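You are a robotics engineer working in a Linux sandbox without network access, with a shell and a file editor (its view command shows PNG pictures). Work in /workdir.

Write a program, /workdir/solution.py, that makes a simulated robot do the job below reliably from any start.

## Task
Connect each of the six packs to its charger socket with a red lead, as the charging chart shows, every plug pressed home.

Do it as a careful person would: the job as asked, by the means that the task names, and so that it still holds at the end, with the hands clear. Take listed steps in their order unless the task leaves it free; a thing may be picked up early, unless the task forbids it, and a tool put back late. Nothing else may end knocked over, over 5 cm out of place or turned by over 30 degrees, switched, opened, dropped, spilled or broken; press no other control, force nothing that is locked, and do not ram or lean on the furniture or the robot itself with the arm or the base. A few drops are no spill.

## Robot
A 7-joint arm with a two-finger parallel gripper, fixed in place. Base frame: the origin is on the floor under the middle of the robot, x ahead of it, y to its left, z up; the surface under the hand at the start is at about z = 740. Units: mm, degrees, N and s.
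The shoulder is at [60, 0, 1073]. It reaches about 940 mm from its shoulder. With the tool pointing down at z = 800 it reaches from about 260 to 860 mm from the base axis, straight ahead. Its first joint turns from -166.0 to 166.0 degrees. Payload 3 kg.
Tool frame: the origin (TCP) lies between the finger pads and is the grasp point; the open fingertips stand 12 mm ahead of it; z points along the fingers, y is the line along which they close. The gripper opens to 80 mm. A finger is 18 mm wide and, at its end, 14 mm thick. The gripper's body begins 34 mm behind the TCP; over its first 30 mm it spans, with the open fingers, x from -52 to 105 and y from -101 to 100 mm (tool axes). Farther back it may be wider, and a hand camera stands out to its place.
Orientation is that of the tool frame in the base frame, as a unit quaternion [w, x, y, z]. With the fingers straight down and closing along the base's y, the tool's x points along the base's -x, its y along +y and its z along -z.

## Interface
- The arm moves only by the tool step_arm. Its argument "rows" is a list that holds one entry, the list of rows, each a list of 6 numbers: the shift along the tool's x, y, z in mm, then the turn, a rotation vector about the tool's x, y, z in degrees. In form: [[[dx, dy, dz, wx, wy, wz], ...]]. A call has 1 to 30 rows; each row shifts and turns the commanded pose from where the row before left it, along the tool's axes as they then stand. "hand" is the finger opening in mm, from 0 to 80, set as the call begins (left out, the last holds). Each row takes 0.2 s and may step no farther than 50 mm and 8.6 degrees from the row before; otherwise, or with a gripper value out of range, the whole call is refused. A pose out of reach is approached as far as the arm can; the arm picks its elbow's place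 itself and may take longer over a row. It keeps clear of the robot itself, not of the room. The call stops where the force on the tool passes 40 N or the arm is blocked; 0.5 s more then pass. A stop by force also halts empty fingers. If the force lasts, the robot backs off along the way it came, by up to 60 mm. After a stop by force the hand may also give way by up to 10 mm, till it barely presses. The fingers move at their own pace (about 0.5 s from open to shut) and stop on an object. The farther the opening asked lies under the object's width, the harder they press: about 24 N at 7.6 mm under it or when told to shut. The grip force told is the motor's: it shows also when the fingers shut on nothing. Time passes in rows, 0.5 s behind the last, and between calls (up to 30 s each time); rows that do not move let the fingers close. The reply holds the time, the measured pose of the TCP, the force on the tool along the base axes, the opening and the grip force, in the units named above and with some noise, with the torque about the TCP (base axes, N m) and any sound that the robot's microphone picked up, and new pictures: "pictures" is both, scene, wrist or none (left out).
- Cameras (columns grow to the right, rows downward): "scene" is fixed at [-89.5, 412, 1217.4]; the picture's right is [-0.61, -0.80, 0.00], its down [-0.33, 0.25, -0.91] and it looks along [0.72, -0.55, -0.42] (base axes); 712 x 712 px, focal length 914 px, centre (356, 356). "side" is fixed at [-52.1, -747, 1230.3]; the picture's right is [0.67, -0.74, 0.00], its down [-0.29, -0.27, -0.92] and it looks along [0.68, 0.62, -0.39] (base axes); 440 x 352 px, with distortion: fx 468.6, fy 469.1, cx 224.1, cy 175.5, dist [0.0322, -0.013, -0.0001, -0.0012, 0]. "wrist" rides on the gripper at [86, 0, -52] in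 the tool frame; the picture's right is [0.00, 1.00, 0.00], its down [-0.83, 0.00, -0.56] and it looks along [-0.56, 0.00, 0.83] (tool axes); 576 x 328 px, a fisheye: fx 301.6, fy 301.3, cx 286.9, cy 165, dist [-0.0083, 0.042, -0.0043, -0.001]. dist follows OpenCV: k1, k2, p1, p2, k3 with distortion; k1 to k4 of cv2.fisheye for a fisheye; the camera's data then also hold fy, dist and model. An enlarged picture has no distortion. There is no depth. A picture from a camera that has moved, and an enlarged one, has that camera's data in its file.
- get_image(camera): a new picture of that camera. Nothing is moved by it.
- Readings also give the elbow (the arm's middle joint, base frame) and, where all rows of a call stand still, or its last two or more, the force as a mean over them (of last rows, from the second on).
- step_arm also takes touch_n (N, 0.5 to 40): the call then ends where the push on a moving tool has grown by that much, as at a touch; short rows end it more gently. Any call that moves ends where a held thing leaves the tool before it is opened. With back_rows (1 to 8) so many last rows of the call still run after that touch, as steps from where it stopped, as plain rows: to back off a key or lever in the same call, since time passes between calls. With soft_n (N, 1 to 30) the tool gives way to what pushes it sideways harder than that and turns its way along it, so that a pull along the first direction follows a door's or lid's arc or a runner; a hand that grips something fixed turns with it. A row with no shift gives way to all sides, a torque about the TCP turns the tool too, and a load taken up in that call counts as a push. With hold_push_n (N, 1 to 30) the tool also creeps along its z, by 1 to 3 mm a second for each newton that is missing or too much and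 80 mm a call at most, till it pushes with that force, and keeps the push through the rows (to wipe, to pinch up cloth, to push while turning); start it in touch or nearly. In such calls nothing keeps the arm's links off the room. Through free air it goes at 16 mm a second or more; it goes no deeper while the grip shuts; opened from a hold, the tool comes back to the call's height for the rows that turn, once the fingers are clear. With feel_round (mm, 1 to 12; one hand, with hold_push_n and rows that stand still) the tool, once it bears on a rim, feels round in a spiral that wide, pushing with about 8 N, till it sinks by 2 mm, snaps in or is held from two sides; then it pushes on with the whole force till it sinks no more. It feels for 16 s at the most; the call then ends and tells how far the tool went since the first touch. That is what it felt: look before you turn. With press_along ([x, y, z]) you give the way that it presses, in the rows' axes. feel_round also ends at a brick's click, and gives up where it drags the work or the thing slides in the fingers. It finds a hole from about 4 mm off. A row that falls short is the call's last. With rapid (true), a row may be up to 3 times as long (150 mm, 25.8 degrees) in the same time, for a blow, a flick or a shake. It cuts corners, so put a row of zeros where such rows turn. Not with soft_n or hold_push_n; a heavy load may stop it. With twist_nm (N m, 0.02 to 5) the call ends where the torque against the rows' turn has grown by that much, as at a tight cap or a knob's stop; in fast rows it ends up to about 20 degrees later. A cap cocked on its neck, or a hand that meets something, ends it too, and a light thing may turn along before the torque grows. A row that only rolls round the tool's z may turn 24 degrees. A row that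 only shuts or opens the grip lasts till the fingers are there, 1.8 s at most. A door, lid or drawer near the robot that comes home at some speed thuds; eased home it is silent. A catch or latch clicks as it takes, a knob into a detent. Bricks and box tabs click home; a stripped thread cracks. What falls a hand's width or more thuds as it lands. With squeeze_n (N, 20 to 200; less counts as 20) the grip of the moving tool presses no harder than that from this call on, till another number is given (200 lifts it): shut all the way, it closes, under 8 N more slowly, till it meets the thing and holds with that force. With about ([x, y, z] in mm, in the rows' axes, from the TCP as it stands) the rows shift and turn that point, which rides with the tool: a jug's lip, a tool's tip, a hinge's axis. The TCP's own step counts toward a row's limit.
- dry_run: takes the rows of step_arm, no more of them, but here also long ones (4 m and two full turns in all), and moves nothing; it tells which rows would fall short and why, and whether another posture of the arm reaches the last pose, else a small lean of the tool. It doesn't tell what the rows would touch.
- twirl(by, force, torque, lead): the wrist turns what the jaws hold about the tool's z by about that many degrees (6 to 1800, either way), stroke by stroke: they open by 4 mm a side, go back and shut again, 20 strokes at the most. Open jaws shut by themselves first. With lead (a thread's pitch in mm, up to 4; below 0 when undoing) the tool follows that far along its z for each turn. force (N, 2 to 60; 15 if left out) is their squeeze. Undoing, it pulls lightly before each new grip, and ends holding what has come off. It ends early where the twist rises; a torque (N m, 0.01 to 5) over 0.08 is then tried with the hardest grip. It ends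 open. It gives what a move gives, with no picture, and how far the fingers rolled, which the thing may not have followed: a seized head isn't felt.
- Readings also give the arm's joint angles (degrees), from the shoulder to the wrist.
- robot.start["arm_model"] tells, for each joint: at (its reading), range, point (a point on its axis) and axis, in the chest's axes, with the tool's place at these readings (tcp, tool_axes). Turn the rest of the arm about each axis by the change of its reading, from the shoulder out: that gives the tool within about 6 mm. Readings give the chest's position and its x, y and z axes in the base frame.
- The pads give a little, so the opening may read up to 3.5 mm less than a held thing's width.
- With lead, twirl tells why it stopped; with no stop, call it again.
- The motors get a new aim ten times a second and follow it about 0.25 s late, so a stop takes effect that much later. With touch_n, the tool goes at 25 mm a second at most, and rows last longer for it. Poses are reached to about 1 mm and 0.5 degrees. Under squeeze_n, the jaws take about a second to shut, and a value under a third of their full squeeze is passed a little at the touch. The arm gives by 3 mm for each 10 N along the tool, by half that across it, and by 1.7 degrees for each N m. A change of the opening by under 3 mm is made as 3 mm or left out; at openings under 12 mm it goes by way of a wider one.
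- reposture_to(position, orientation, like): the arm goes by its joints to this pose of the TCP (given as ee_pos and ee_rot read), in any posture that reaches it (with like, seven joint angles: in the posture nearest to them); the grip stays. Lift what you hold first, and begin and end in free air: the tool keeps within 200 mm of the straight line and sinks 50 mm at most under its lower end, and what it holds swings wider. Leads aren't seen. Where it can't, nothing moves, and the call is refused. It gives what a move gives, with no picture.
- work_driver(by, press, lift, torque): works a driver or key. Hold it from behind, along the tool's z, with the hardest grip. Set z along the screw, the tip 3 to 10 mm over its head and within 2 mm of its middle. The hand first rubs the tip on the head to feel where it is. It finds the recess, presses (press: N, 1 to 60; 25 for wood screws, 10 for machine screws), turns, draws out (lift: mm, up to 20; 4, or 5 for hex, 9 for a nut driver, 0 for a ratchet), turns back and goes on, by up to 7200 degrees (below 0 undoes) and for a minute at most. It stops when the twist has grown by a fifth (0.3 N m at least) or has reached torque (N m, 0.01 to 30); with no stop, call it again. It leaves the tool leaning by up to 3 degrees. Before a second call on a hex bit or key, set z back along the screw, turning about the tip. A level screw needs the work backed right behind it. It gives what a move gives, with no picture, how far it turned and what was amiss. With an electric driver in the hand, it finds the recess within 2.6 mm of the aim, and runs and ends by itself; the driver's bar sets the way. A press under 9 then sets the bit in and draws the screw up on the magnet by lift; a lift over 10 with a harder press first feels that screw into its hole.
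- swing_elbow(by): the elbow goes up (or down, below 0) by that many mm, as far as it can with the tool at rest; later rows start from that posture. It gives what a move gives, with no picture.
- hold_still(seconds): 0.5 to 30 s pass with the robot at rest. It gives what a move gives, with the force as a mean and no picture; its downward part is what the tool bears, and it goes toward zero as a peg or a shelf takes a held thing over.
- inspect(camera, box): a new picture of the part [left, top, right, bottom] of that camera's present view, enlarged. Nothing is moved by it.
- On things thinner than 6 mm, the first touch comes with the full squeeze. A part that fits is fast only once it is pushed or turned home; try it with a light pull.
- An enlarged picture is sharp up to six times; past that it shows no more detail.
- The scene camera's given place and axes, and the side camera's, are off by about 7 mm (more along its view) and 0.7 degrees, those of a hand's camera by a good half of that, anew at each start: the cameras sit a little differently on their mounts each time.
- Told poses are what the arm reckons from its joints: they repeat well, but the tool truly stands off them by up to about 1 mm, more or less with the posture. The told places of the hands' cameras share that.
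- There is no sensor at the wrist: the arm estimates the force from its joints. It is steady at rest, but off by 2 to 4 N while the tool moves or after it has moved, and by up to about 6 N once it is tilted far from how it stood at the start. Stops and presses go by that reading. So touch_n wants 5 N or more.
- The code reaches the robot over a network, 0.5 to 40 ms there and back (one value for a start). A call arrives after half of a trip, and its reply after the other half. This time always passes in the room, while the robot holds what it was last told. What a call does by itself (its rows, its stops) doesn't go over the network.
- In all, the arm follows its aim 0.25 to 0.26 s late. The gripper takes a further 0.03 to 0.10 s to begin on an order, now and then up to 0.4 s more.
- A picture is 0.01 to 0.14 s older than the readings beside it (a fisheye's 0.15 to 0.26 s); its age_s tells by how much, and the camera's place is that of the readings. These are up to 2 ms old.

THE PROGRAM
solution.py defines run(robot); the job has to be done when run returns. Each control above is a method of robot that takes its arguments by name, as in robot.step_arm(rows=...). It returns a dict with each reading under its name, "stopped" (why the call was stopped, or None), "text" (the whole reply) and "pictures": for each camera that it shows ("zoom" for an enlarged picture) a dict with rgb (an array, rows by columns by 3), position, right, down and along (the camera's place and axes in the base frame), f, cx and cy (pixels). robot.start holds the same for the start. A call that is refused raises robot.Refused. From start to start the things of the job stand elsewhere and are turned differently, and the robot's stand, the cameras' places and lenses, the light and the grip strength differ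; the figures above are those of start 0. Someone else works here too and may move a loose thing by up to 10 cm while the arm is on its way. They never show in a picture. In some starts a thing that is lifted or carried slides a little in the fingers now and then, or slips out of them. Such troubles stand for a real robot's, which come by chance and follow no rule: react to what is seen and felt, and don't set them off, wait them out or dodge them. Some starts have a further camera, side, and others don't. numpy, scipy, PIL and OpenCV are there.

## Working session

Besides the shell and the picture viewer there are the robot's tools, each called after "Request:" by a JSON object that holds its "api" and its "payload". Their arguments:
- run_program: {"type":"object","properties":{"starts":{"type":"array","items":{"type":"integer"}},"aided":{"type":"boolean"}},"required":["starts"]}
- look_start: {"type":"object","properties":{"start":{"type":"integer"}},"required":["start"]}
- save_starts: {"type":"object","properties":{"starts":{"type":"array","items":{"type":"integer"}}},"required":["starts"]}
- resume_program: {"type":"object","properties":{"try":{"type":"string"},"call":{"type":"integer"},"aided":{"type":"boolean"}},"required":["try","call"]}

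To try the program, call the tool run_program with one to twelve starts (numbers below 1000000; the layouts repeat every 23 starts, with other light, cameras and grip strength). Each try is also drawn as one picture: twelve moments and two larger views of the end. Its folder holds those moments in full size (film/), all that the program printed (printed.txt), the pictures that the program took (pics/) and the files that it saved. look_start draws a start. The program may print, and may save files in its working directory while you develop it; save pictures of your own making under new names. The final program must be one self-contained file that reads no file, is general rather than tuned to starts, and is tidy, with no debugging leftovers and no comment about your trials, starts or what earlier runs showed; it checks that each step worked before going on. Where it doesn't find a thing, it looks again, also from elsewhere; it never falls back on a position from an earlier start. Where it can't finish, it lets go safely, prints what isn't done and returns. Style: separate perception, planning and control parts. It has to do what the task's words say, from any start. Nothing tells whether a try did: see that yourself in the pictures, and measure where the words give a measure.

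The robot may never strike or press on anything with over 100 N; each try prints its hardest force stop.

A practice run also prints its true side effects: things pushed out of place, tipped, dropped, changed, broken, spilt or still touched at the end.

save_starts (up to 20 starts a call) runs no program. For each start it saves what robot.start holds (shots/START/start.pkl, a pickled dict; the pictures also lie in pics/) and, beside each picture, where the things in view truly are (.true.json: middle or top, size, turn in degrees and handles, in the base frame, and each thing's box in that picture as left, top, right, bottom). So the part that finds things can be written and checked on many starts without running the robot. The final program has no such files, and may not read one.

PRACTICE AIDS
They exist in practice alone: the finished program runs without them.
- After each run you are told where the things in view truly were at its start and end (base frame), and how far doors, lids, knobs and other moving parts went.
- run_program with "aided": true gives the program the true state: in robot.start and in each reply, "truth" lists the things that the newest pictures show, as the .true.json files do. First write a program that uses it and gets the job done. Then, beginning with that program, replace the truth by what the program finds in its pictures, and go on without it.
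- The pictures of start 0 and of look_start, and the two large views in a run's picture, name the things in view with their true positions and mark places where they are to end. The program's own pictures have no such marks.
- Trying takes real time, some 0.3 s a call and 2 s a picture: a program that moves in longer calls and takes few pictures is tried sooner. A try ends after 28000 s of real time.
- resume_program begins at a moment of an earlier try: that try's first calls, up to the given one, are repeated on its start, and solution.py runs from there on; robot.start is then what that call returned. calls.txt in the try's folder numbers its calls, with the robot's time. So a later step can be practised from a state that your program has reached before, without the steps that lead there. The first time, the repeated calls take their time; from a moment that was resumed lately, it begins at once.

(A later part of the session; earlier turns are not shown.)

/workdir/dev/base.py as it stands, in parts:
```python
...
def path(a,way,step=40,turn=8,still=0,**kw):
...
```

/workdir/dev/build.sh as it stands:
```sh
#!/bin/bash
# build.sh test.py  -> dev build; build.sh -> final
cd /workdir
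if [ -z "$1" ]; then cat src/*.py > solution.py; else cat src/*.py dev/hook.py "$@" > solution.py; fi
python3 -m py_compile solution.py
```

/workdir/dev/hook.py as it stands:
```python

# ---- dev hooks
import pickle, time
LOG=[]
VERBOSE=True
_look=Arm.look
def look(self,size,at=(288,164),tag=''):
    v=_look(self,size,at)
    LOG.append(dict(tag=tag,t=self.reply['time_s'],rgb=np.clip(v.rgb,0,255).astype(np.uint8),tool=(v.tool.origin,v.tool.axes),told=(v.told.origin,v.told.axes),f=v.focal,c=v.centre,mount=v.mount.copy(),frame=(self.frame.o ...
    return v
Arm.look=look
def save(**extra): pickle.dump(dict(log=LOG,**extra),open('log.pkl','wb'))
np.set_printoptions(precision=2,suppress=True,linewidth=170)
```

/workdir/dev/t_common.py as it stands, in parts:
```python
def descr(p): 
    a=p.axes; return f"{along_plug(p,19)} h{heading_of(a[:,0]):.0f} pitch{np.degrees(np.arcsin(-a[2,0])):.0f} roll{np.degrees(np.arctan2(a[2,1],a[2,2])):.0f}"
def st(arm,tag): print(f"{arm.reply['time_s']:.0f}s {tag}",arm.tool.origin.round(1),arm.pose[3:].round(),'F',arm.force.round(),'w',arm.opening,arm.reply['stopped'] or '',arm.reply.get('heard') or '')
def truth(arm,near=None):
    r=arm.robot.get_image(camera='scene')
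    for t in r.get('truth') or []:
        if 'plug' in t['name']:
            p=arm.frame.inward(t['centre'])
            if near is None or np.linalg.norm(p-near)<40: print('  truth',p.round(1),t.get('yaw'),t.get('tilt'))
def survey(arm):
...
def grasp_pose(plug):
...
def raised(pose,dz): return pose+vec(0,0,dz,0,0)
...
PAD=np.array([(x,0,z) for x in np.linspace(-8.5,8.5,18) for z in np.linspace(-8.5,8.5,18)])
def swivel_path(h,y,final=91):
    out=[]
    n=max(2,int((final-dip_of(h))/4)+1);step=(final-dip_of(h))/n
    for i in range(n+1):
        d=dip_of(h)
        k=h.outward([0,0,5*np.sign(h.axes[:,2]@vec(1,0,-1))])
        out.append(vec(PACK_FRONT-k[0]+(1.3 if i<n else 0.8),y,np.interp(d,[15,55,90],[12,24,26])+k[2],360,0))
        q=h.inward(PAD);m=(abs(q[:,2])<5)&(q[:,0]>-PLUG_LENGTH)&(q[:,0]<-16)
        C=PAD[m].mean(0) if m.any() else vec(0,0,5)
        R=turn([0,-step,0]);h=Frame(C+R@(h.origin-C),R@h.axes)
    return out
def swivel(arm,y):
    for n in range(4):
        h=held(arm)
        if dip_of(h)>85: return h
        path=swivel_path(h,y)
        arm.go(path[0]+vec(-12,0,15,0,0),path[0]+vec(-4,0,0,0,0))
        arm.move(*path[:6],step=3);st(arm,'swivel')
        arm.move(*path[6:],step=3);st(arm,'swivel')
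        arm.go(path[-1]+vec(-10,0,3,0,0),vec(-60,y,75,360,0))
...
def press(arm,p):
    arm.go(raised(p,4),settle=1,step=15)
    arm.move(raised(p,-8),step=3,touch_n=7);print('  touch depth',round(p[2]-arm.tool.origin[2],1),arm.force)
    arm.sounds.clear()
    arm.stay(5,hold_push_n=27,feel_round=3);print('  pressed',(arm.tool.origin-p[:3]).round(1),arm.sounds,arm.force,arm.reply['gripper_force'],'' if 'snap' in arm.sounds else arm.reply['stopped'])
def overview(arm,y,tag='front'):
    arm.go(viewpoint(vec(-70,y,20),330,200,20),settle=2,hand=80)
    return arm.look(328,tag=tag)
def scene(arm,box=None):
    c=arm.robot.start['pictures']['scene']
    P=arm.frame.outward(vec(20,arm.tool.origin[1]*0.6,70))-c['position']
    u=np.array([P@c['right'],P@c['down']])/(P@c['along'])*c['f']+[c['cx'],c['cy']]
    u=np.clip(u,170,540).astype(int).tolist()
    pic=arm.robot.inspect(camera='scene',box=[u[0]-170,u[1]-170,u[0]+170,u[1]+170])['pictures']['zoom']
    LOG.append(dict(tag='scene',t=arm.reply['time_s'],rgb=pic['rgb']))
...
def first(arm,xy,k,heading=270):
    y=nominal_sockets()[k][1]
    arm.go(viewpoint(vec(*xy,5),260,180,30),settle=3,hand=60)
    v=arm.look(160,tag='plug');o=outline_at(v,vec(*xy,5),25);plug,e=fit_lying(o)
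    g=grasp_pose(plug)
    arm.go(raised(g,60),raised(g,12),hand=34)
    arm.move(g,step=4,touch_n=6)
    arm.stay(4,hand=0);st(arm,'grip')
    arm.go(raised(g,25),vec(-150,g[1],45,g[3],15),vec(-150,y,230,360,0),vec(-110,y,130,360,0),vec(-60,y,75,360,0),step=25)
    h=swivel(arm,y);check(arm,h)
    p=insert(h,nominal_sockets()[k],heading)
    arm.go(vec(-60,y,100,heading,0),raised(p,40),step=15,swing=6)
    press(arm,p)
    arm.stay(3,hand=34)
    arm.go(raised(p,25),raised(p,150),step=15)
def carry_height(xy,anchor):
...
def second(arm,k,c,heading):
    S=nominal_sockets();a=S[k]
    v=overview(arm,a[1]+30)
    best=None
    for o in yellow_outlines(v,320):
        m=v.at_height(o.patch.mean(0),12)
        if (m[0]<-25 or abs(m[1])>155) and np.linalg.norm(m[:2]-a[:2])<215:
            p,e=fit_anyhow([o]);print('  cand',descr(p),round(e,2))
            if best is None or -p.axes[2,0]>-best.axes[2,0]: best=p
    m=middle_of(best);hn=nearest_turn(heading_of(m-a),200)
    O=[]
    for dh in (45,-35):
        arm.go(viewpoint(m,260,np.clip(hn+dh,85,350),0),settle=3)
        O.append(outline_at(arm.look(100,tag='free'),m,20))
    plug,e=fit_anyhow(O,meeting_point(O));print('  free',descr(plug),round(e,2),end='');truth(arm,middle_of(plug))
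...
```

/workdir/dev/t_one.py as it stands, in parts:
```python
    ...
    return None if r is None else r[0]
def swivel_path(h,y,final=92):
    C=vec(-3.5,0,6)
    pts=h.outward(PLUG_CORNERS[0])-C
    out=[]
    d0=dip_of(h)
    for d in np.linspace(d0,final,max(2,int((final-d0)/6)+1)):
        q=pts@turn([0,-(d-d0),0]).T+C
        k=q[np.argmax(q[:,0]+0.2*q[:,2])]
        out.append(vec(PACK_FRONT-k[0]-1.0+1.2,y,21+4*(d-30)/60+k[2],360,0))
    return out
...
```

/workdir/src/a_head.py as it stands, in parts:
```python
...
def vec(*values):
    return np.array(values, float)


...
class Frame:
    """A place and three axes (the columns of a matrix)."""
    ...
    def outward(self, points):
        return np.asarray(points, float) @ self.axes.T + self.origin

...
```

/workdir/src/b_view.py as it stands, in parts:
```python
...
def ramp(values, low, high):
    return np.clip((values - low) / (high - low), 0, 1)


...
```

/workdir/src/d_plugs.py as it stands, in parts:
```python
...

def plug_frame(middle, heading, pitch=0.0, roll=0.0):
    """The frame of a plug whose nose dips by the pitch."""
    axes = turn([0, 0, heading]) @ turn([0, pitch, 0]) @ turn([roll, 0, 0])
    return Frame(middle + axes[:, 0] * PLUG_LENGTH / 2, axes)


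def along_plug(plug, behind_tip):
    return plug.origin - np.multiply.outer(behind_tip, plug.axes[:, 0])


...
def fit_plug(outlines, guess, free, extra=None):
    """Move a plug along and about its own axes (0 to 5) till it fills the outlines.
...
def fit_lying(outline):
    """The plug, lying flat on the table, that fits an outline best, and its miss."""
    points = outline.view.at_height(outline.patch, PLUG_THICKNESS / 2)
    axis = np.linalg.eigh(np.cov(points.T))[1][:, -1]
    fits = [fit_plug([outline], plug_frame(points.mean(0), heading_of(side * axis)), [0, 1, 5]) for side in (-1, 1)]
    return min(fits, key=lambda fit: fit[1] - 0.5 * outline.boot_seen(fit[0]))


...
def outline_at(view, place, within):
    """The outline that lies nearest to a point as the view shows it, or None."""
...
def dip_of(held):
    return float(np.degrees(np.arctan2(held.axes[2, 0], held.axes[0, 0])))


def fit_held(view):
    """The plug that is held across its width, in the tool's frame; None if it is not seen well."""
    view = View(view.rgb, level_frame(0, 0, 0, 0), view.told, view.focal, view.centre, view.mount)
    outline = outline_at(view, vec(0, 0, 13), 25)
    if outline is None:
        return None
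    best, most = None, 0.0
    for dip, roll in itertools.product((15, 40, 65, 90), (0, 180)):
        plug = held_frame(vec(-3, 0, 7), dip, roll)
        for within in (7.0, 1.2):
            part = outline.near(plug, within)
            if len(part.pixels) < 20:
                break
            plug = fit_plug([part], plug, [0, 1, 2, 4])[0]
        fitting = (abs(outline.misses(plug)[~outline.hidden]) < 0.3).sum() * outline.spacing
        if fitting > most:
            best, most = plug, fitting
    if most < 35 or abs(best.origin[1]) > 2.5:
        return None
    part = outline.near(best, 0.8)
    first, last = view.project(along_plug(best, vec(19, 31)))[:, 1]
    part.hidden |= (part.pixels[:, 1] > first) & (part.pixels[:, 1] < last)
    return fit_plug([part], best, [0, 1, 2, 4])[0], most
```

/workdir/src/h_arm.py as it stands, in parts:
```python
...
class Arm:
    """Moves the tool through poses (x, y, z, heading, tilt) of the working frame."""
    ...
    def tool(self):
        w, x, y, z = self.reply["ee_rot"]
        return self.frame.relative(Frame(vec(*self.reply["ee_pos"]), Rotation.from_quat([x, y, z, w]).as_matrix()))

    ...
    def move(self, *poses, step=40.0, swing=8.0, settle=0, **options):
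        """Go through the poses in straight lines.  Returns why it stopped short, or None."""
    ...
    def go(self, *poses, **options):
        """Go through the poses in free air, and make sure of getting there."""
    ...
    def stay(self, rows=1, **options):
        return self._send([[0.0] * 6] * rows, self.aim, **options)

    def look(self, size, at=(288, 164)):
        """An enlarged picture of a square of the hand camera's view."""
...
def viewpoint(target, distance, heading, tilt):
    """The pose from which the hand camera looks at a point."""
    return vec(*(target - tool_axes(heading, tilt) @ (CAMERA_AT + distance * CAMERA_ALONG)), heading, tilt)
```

View /workdir/v/a.png

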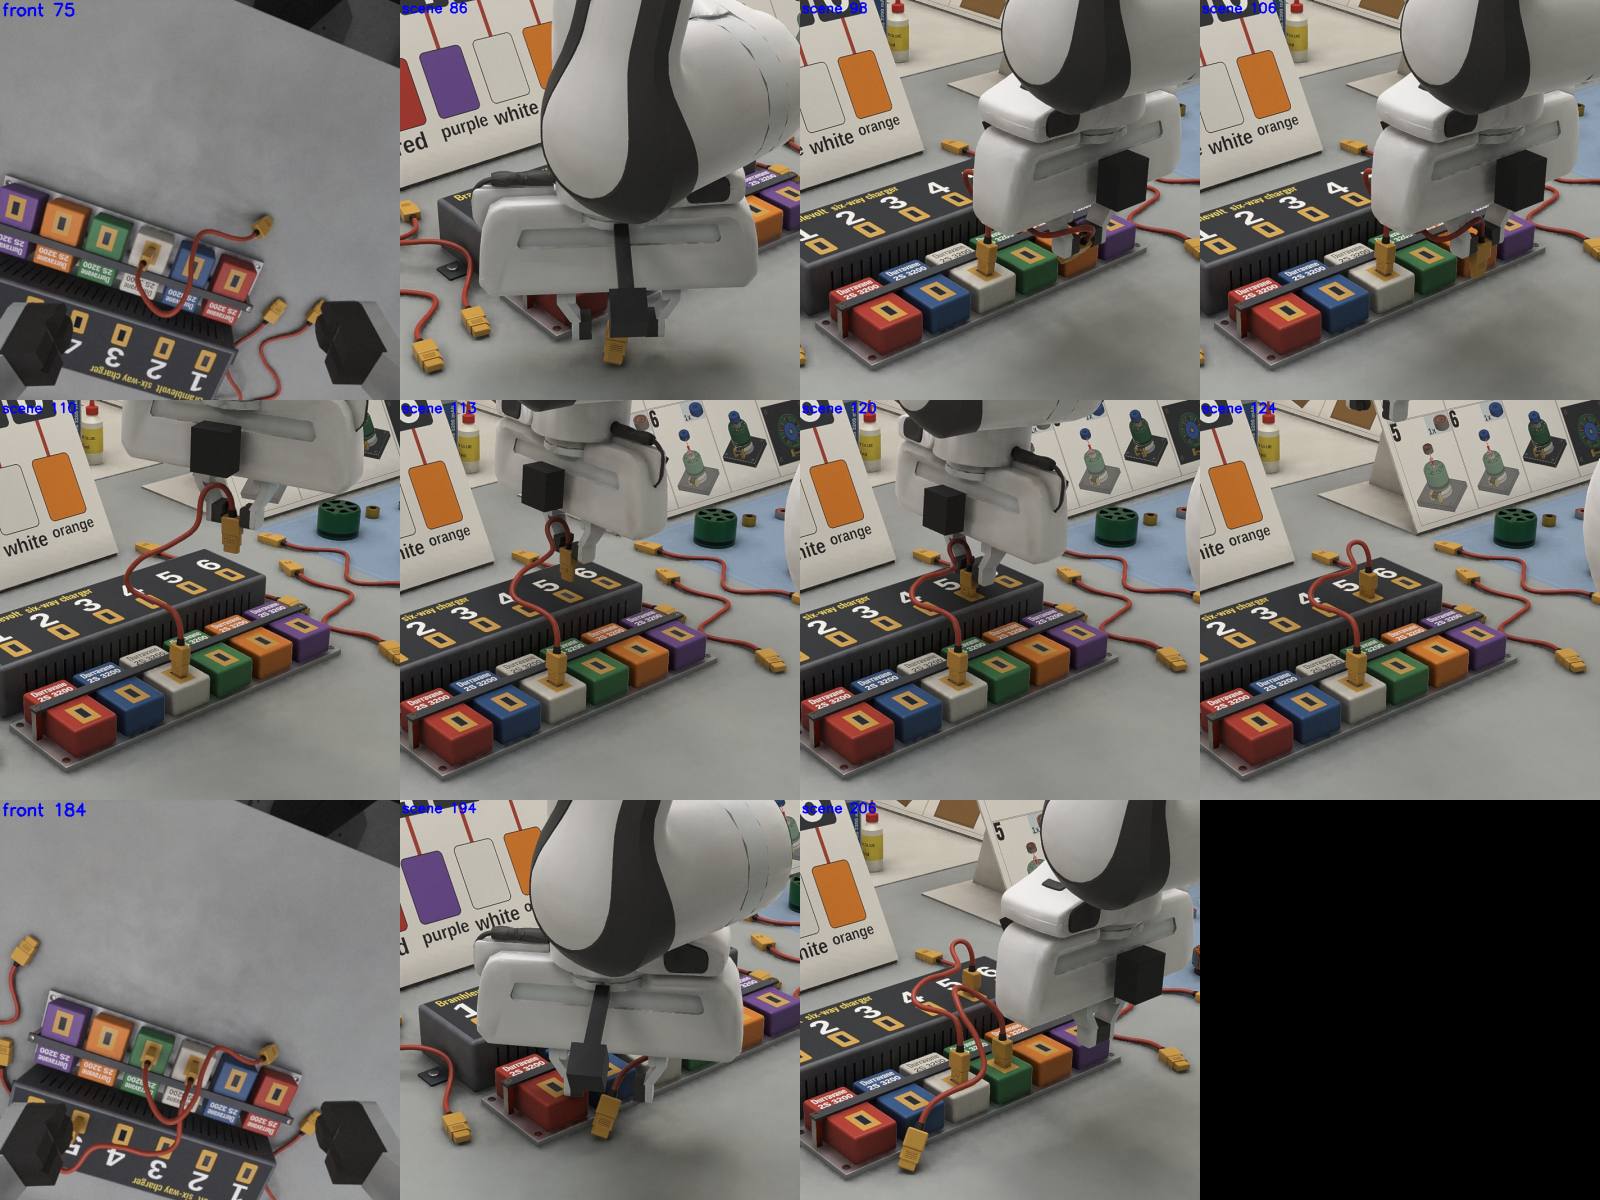

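```bash
cd /workdir
python3 - <<'E'
s=open('src/d_plugs.py').read()
s=s.replace("    return fit_plug([part], best, [0, 1, 2, 4])[0], most\n","""    plug = fit_plug([part], best, [0, 1, 2, 4])[0]
    return Frame(plug.origin + SHADOW_SHIFT * ramp(dip_of(plug), 30, 80), plug.axes), most
""")
s=s.replace("\n\n\ndef plug_frame","\n# In the hand's shadow an upright plug looks a little smaller, and so farther off, than it is.\nSHADOW_SHIFT = vec(2.0, 0.0, -1.0)\n\n\ndef plug_frame",1)
open('src/d_plugs.py','w').write(s)
s=open('dev/t_common.py').read()
s=s.replace("def swivel_path(h,y,final=91)","def swivel_path(h,y,final=92)")
s=s.replace("h.outward([0,0,5*np.sign","h.outward([0,0,3.3*np.sign")
s=s.replace("(1.3 if i<n else 0.8)","1.5")
s=s.replace("        arm.move(*path[:6],step=3);st(arm,'swivel')\n        arm.move(*path[6:],step=3);st(arm,'swivel')","        arm.move(*path,step=3);st(arm,'swivel')")
s=s.replace("def overview(","""    if 'snap' not in arm.sounds:
        arm.move(raised(arm.pose,-13),step=2,touch_n=35);print('  pushed',(arm.tool.origin-p[:3]).round(1),arm.sounds,arm.force,arm.reply['stopped'])
def steer(arm,p):
    arm.stay(3,hand=30)
    to=330 if p[3]>180 else 30+45
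    side=-1 if p[3]>180 else 1
    arm.go(vec(p[0],p[1],82,p[3],0),vec(-30,p[1]+side*10,90,(p[3]+to)/2,0),vec(-70,p[1]+side*30,90,to,0),step=8,swing=5);scene(arm)
    arm.go(raised(arm.pose,120),step=12,hand=60);print('  steered',arm.sounds)
def drag(arm,xy,to):
    arm.go(viewpoint(vec(*xy,5),260,180,30),settle=3,hand=60)
    v=arm.look(160,tag='plug');o=outline_at(v,vec(*xy,5),25);plug,e=fit_lying(o);print(descr(plug))
    m=along_plug(plug,22)
    g=vec(m[0],m[1],22,180,0)
    arm.go(raised(g,80),raised(g,8),hand=0)
    arm.move(raised(g,-4),step=2,touch_n=6);st(arm,'on')
    z=arm.tool.origin[2]-1.0
    arm.move(vec(m[0],m[1],z,180,0),vec(*to,z,180,0),step=8);st(arm,'dragged');scene(arm)
    arm.go(raised(arm.pose,100));truth(arm,vec(*to,5))
def overview(""")
s=s.replace("""    arm.go(vec(-60,y,100,heading,0),raised(p,40),step=15,swing=6)
    press(arm,p)
    arm.stay(3,hand=34)
    arm.go(raised(p,25),raised(p,150),step=15)""","""    if heading==270: arm.go(vec(-60,y,100,heading,0),raised(p,40),step=15,swing=6)
    else: arm.go(vec(-130,y,240,360,0),vec(-130,y,240,90,0),vec(-130,y,130,90,0),raised(p,40),step=20,swing=8)
    scene(arm)
    press(arm,p)
    steer(arm,p)""")
s=s.replace("    g=grasp_pose(plug)\n    arm.go(vec(g[0],g[1],160,*g[3:]),raised(g,20),hand=40,step=25)","    g=grasp_pose(plug)\n    arm.go(vec(g[0],g[1],160,*g[3:]),raised(g,25),hand=36,step=25)")
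s=s.replace("if (m[0]<-25 or abs(m[1])>155) and np.linalg.norm(m[:2]-a[:2])<215:","if m[0]<-20 and np.linalg.norm(m[:2]-a[:2])<200:")
open('dev/t_common.py','w').write(s)
E
cat > dev/t_two.py <<'E'
def run(robot):
    arm=Arm(robot)
    try:
        survey(arm)
        drag(arm,(37,195),(-110,200))
        first(arm,(-110,200),3,90)
        second(arm,3,7,90)
        first(arm,(-54,-193),5)
        second(arm,5,9,90)
        first(arm,(-72,286),4)
        second(arm,4,11,270)
        overview(arm,0)
    finally: save()
E
dev/build.sh dev/t_common.py dev/t_two.py
```

```text
(no output)
```

Request:
{"api": "run_program", "payload": {"starts": [0], "aided": true}}

```text
start 0: the program crashed; ended at 36 s after 24 calls; force stops 0; side effects: none; picture: runs/019_start0/film.png
truly, at the start (base frame, mm): charging lead middle [659.0, 33.0, 754.0]; yellow plug middle [756.0, 3.0, 745.0], turned -104.0 degrees; yellow plug middle [556.0, 52.0, 745.0], turned -104.0 degrees; charging lead middle [640.0, 85.0, 743.0]; yellow plug middle [741.0, 65.0, 745.0], turned -101.0 degrees; yellow plug middle [539.0, 105.0, 745.0], turned -101.0 degrees; charging lead middle [550.0, 155.0, 743.0]; yellow plug middle [652.0, 168.0, 745.0], turned -83.0 degrees; yellow plug middle [447.0, 143.0, 745.0], turned -83.0 degrees; charging lead middle [697.0, -328.0, 744.0]; yellow plug middle [799.0, -318.0, 745.0], turned -85.0 degrees; yellow plug middle [594.0, -335.0, 745.0], turned -85.0 degrees; charging lead middle [562.0, -371.0, 743.0]; yellow plug middle [660.0, -405.0, 745.0], turned -109.0 degrees; yellow plug middle [465.0, -336.0, 745.0], turned -109.0 degrees; charging lead middle [629.0, -461.0, 743.0]
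truly, at the end (base frame, mm): charging lead middle [654.0, 32.0, 752.0]; yellow plug middle [754.0, 2.0, 745.0], turned -102.0 degrees; yellow plug middle [549.0, 52.0, 745.0], turned -104.0 degrees; charging lead middle [640.0, 85.0, 743.0]; yellow plug middle [741.0, 65.0, 745.0], turned -101.0 degrees; yellow plug middle [539.0, 105.0, 745.0], turned -101.0 degrees; charging lead middle [550.0, 155.0, 743.0]; yellow plug middle [652.0, 168.0, 745.0], turned -83.0 degrees; yellow plug middle [447.0, 143.0, 745.0], turned -83.0 degrees; charging lead middle [697.0, -328.0, 744.0]; yellow plug middle [799.0, -318.0, 745.0], turned -85.0 degrees; yellow plug middle [594.0, -335.0, 745.0], turned -85.0 degrees; charging lead middle [562.0, -371.0, 743.0]; yellow plug middle [660.0, -405.0, 745.0], turned -109.0 degrees; yellow plug middle [465.0, -336.0, 745.0], turned -109.0 degrees; charging lead middle [629.0, -461.0, 743.0]
CAL [-3.68, 1.758, 5.691, -0.126, -0.046, 0.19] [519.04, -142.61, 740.11] 0.003 [0.9800994396209717, 0.9973544478416443, 1.023809552192688]
[ 36.59 195.21   5.  ] h166 pitch-0 roll0
29s on [ 38.8 194.3  21.8] [180.   0.] F [-0.  0.  1.] w 0.0 stopped in row 7: the force on the tool changed by as much as was asked; the commanded pose now lies on the row's line, as far along as the tool got 
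33s dragged [-110.   199.9   20.7] [180.   0.] F [1. 0. 1.] w 0.0  
Traceback (most recent call last):
  File "solution.py", line 800, in run
    first(arm,(-110,200),3,90)
    ~~~~~^^^^^^^^^^^^^^^^^^^^^
  File "solution.py", line 742, in first
    v=arm.look(160,tag='plug');o=outline_at(v,vec(*xy,5),25);plug,e=fit_lying(o)
                                                                    ~~~~~~~~~^^^
  File "solution.py", line 438, in fit_lying
    points = outline.view.at_height(outline.patch, PLUG_THICKNESS / 2)
             ^^^^^^^^^^^^
AttributeError: 'NoneType' object has no attribute 'view'
```

```bash
cd /workdir; ls; ls src dev; wc -l src/* dev/*.py
```

```text
__pycache__
dev
pics
runs
shots
solution.py
src
start0
v
dev:
ba0.py
ba1.py
ba2.py
base.py
build.sh
hook.py
lib.py
mont.py
show.py
t_common.py
t_one.py
t_survey.py
t_two.py

src:
a_head.py
b_view.py
c_station.py
d_plugs.py
h_arm.py
  114 src/a_head.py
   90 src/b_view.py
   98 src/c_station.py
  222 src/d_plugs.py
  102 src/h_arm.py
   48 dev/ba0.py
   48 dev/ba1.py
   49 dev/ba2.py
   80 dev/base.py
   13 dev/hook.py
   25 dev/lib.py
   18 dev/mont.py
   11 dev/show.py
  155 dev/t_common.py
   99 dev/t_one.py
   21 dev/t_survey.py
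   13 dev/t_two.py
 1206 total
```

```bash
cd /workdir; cat src/a_head.py src/b_view.py src/c_station.py
```

```text
"""Connect six battery packs to their charger sockets, as the charging chart shows.

The plugs lie flat and the sockets face up.  So each plug is gripped across its
width, swivelled upright in the fingers against the front of a pack, measured in
the hand and pressed into its socket.

Lengths are in mm and angles in degrees.  After the survey everything is told in
the station frame: origin on the table under the middle of the row of pack
sockets, x towards the charger, y to the left, z up.  A tool pose is a position,
a heading (the way the tool's x, and so its camera, points) and a tilt (by which
the fingers point towards the heading).
"""
import itertools
from dataclasses import dataclass

import cv2
import numpy as np
from scipy import ndimage
from scipy.optimize import least_squares, linear_sum_assignment
from scipy.spatial.transform import Rotation

# ---------------------------------------------------------------------------
# Shapes of the things and of the hand
# ---------------------------------------------------------------------------

TABLE_GUESS = 740.0
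PITCH = 50.0
ROW_GAP = 97.3
PACK_TOP = 33.0
CHARGER_TOP = 51.0
PACK_FRONT = -17.0
SOCKET_RIM = (16.1, 8.8)

# A plug's frame has its origin at the tip, x out of the nose and y across the width.
# Its parts: from x, to x, width, thickness, chamfer of the +y side, radius of the edges.
PLUG_PARTS = ((-9.0, 0.0, 13.6, 6.6, 1.4, 1.0),
              (-19.0, -7.1, 15.7, 7.4, 1.9, 0.0),
              (-32.2, -16.5, 16.8, 9.6, 0.0, 1.2))
PLUG_LENGTH, PLUG_WIDTH, PLUG_THICKNESS = 32.2, 17.0, 10.0
BOOT_END = 38.7
CABLE_RADIUS = 2.4
GRIP_BEHIND_TIP = 24.5

CAMERA_AT = np.array([86.0, 0.0, -52.0])
CAMERA_ALONG = np.array([-0.562, 0.0, 0.827])
CAMERA_TILT = 34.0
UP = np.array([0.0, 0.0, 1.0])


class Trouble(Exception):
    """A step did not work."""


# ---------------------------------------------------------------------------
# Geometry
# ---------------------------------------------------------------------------

def vec(*values):
    return np.array(values, float)


def unit(v):
    return v / (np.linalg.norm(v, axis=-1, keepdims=True) + 1e-12)


def turn(rotvec):
    return Rotation.from_rotvec(rotvec, degrees=True).as_matrix()


def towards(heading):
    return vec(np.cos(np.radians(heading)), np.sin(np.radians(heading)), 0)


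def heading_of(v):
    return float(np.degrees(np.arctan2(v[1], v[0])))


def nearest_turn(angle, to):
    """The angle, give or take whole turns, that lies nearest to another."""
    return angle + 360 * round((to - angle) / 360)


def tool_axes(heading, tilt):
    return turn([0, 0, heading]) @ np.diag([1.0, -1.0, -1.0]) @ turn([0, tilt, 0])


@dataclass
class Frame:
    """A place and three axes (the columns of a matrix)."""
    origin: np.ndarray
    axes: np.ndarray

    def outward(self, points):
        return np.asarray(points, float) @ self.axes.T + self.origin

    def inward(self, points):
        return (np.asarray(points, float) - self.origin) @ self.axes

    def carry(self, inner):
        return Frame(self.outward(inner.origin), self.axes @ inner.axes)

    def relative(self, outer):
        return Frame(self.inward(outer.origin), self.axes.T @ outer.axes)


def level_frame(x, y, z, heading):
    return Frame(vec(x, y, z), turn([0, 0, heading]))


def nominal_sockets():
    """The six pack sockets and the six charger sockets, each row from the left."""
    return np.array([[x, (2.5 - k) * PITCH, z]
                     for x, z in ((0, PACK_TOP), (ROW_GAP, CHARGER_TOP)) for k in range(6)])


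# ---------------------------------------------------------------------------
# Perception: pictures
# ---------------------------------------------------------------------------

@dataclass
class View:
    """An enlarged picture of the hand camera, with the tool's pose as it was taken."""
    rgb: np.ndarray
    tool: Frame
    told: Frame
    focal: float
    centre: np.ndarray
    mount: np.ndarray

    def camera(self, mount=None):
        """The camera's pose, put right by the measured error of its mount."""
        mount = self.mount if mount is None else mount
        return self.tool.carry(Frame(self.told.origin + mount[:3], turn(mount[3:]) @ self.told.axes))

    def project(self, points, mount=None):
        local = self.camera(mount).inward(points)
        return local[..., :2] / np.maximum(local[..., 2:], 1.0) * self.focal + self.centre

    def rays(self, pixels):
        flat = (np.asarray(pixels, float) - self.centre) / self.focal
        return np.concatenate([flat, np.ones_like(flat[..., :1])], -1) @ self.camera().axes.T

    def at_height(self, pixels, z):
        eye, rays = self.camera().origin, self.rays(pixels)
        return eye + rays * (z - eye[2]) / np.minimum(rays[..., 2:], -1e-3)

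    def shows(self, pixels, margin=0):
        size = np.array(self.rgb.shape[1::-1])
        return ((pixels >= margin) & (pixels <= size - 1 - margin)).all(-1)

    def colours(self, points):
        return sample(self.rgb, self.project(points))


def sample(image, pixels):
    """The image's values at pixel positions of any shape; zero outside it."""
    flat = np.asarray(pixels, np.float32).reshape(-1, 2)
    padded = np.zeros((-(-len(flat) // 1024) * 1024, 2), np.float32)
    padded[:len(flat)] = flat
    values = cv2.remap(image, padded.reshape(-1, 1024, 2), None, cv2.INTER_LINEAR)
    return values.reshape((-1,) + image.shape[2:])[:len(flat)].reshape(
        np.shape(pixels)[:-1] + image.shape[2:])


def ramp(values, low, high):
    return np.clip((values - low) / (high - low), 0, 1)


def white_balance(rgb):
    """Gains that make the table, which fills most of an overview, grey."""
    pixels = rgb.reshape(-1, 3).astype(np.float32)
    top = pixels.max(1)
    grey = pixels[(top > 70) & (top < 245) & (top - pixels.min(1) < 0.25 * top)]
    if len(grey) < 1000:
        return np.ones(3, np.float32)
    return np.median(grey.mean(1, keepdims=True) / grey, axis=0).astype(np.float32)


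def hue_saturation(rgb):
    hsv = cv2.cvtColor(np.asarray(rgb, np.float32).reshape(-1, 1, 3), cv2.COLOR_RGB2HSV)
    hsv = hsv.reshape(np.shape(rgb))
    return (hsv[..., 0] + 60) % 360 - 60, hsv[..., 1] * hsv[..., 2] / (hsv[..., 2] + 8)


def yellowness(rgb):
    hue, saturation = hue_saturation(rgb)
    return (ramp(hue, 20, 29) * ramp(hue, 58, 50) * ramp(saturation, 0.25, 0.5)).astype(np.float32)


def redness(rgb):
    hue, saturation = hue_saturation(rgb)
    return (ramp(hue, -25, -15) * ramp(hue, 22, 15) * ramp(saturation, 0.25, 0.5)).astype(np.float32)


def blobs(mask, least):
    """The pixels (column, row) of each connected part of a mask."""
    labels, _ = ndimage.label(mask)
    found = []
    for number, window in enumerate(ndimage.find_objects(labels), 1):
        rows, columns = np.nonzero(labels[window] == number)
        if len(rows) >= least:
            found.append(np.stack([columns + window[1].start, rows + window[0].start], 1).astype(float))
    return found


# ---------------------------------------------------------------------------
# Perception: the sockets
# ---------------------------------------------------------------------------

def find_station(view, table):
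    """The station's frame, from the two rows of yellow socket frames; None if not in view."""
    marks = np.array([part.mean(0) for part in blobs(yellowness(view.rgb) > 0.4, 25)])
    if len(marks) < 8:
        return None
    on_packs = view.at_height(marks, table + PACK_TOP)[:, :2]
    on_charger = view.at_height(marks, table + CHARGER_TOP)[:, :2]
    sockets = nominal_sockets()
    best, best_score = None, 7.0
    for a, b in itertools.permutations(on_charger, 2):
        span = np.linalg.norm(a - b)
        steps = round(span / PITCH)
        heading = heading_of(a - b) - 90
        if not 2 <= steps <= 5 or abs(span / steps - PITCH) > 3 or towards(heading)[:2] @ unit(a + b) < 0:
            continue
        axes = turn([0, 0, heading])
        for first in range(6, 12 - steps):
            middle = axes @ (sockets[first] + sockets[first + steps]) / 2
            frame = Frame(vec(*((a + b) / 2 - middle[:2]), table), axes)
            expected = frame.outward(sockets)[:, None, :2]
            misses = np.r_[np.linalg.norm(expected[:6] - on_packs, axis=2).min(1),
                           np.linalg.norm(expected[6:] - on_charger, axis=2).min(1)]
            score = np.clip(1 - (misses / 12) ** 2, 0, 1).sum()
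            if score > best_score:
                best, best_score = frame, score
    return best


def measure_socket(view, place, axes, reach):
    """The pixel of a socket's middle, from the edges of its rim; None if they are not clear."""
    grid = np.arange(-140, 141) / 10
    points = place + grid[:, None, None] * axes[:, 0] + grid[None, :, None] * axes[:, 1]
    if not view.shows(view.project(points[::280, ::280])).all():
        return None
    colours = view.colours(points)
    warm = colours[..., 0] - colours[..., 2]
    profiles = warm[:, abs(grid) < 2.5].mean(1), warm[abs(grid) < 5].mean(0)
    middle = []
    for profile, size in zip(profiles, SOCKET_RIM):
        slope = ndimage.gaussian_filter1d(profile, 3, order=1)
        apart = round(size * 5)
        shifts = np.nonzero(abs(grid) <= reach)[0]
        centre = shifts[np.argmax(np.minimum(-slope[shifts - apart], slope[shifts + apart]))]
        edges = []
        for side in (-1, 1):
            window = slice(centre + side * apart - 10, centre + side * apart + 11)
            weight = np.clip(side * slope[window], 0, None) ** 2
            if weight.max() < 1:
                return None
            edges.append(weight @ grid[window] / weight.sum())
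        if abs(edges[1] - edges[0] - size) > 0.7:
            return None
        middle.append(np.mean(edges))
    return view.project(place + axes[:, :2] @ middle)


def calibrate(views, station):
    """Fit the station's frame, the rows' places in it and the error of the camera's mount."""
    def unpack(x):
        frame = station.carry(level_frame(*x[6:10]))
        sockets = nominal_sockets()
        middle = sockets[6:].mean(0)
        sockets[6:] = level_frame(*(middle + x[10:13]), x[13]).outward(sockets[6:] - middle)
        return x[:6], frame, sockets

    def misses(x, seen):
        mount, frame, sockets = unpack(x)
        places = frame.outward(sockets)
        out = [x[:3] / 30, x[3:6] / 3, x[10:14] / 3]
        for view, numbers, pixels in seen:
            distance = np.linalg.norm(places[numbers] - view.camera().origin, axis=1, keepdims=True)
            out.append(((view.project(places[numbers], mount) - pixels) * distance / view.focal).ravel())
        return np.concatenate(out)

    x = np.r_[views[0].mount, np.zeros(8)]
    for reach in (4.5, 4.5, 3, 1.5):
        mount, frame, sockets = unpack(x)
        seen = []
        for view in views:
            view.mount = mount
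            found = {k: measure_socket(view, place, frame.axes, reach)
                     for k, place in enumerate(frame.outward(sockets))}
            numbers = [k for k in found if found[k] is not None]
            if numbers:
                seen.append((view, numbers, np.array([found[k] for k in numbers])))
        if not seen:
            return None
        fit = least_squares(misses, x, args=(seen,), loss="soft_l1", f_scale=0.3)
        x = fit.x
    if sum(len(numbers) >= 3 for _, numbers, _ in seen) < len(views) - 1 or np.median(abs(fit.fun)) > 0.5:
        return None
    return unpack(x)
```

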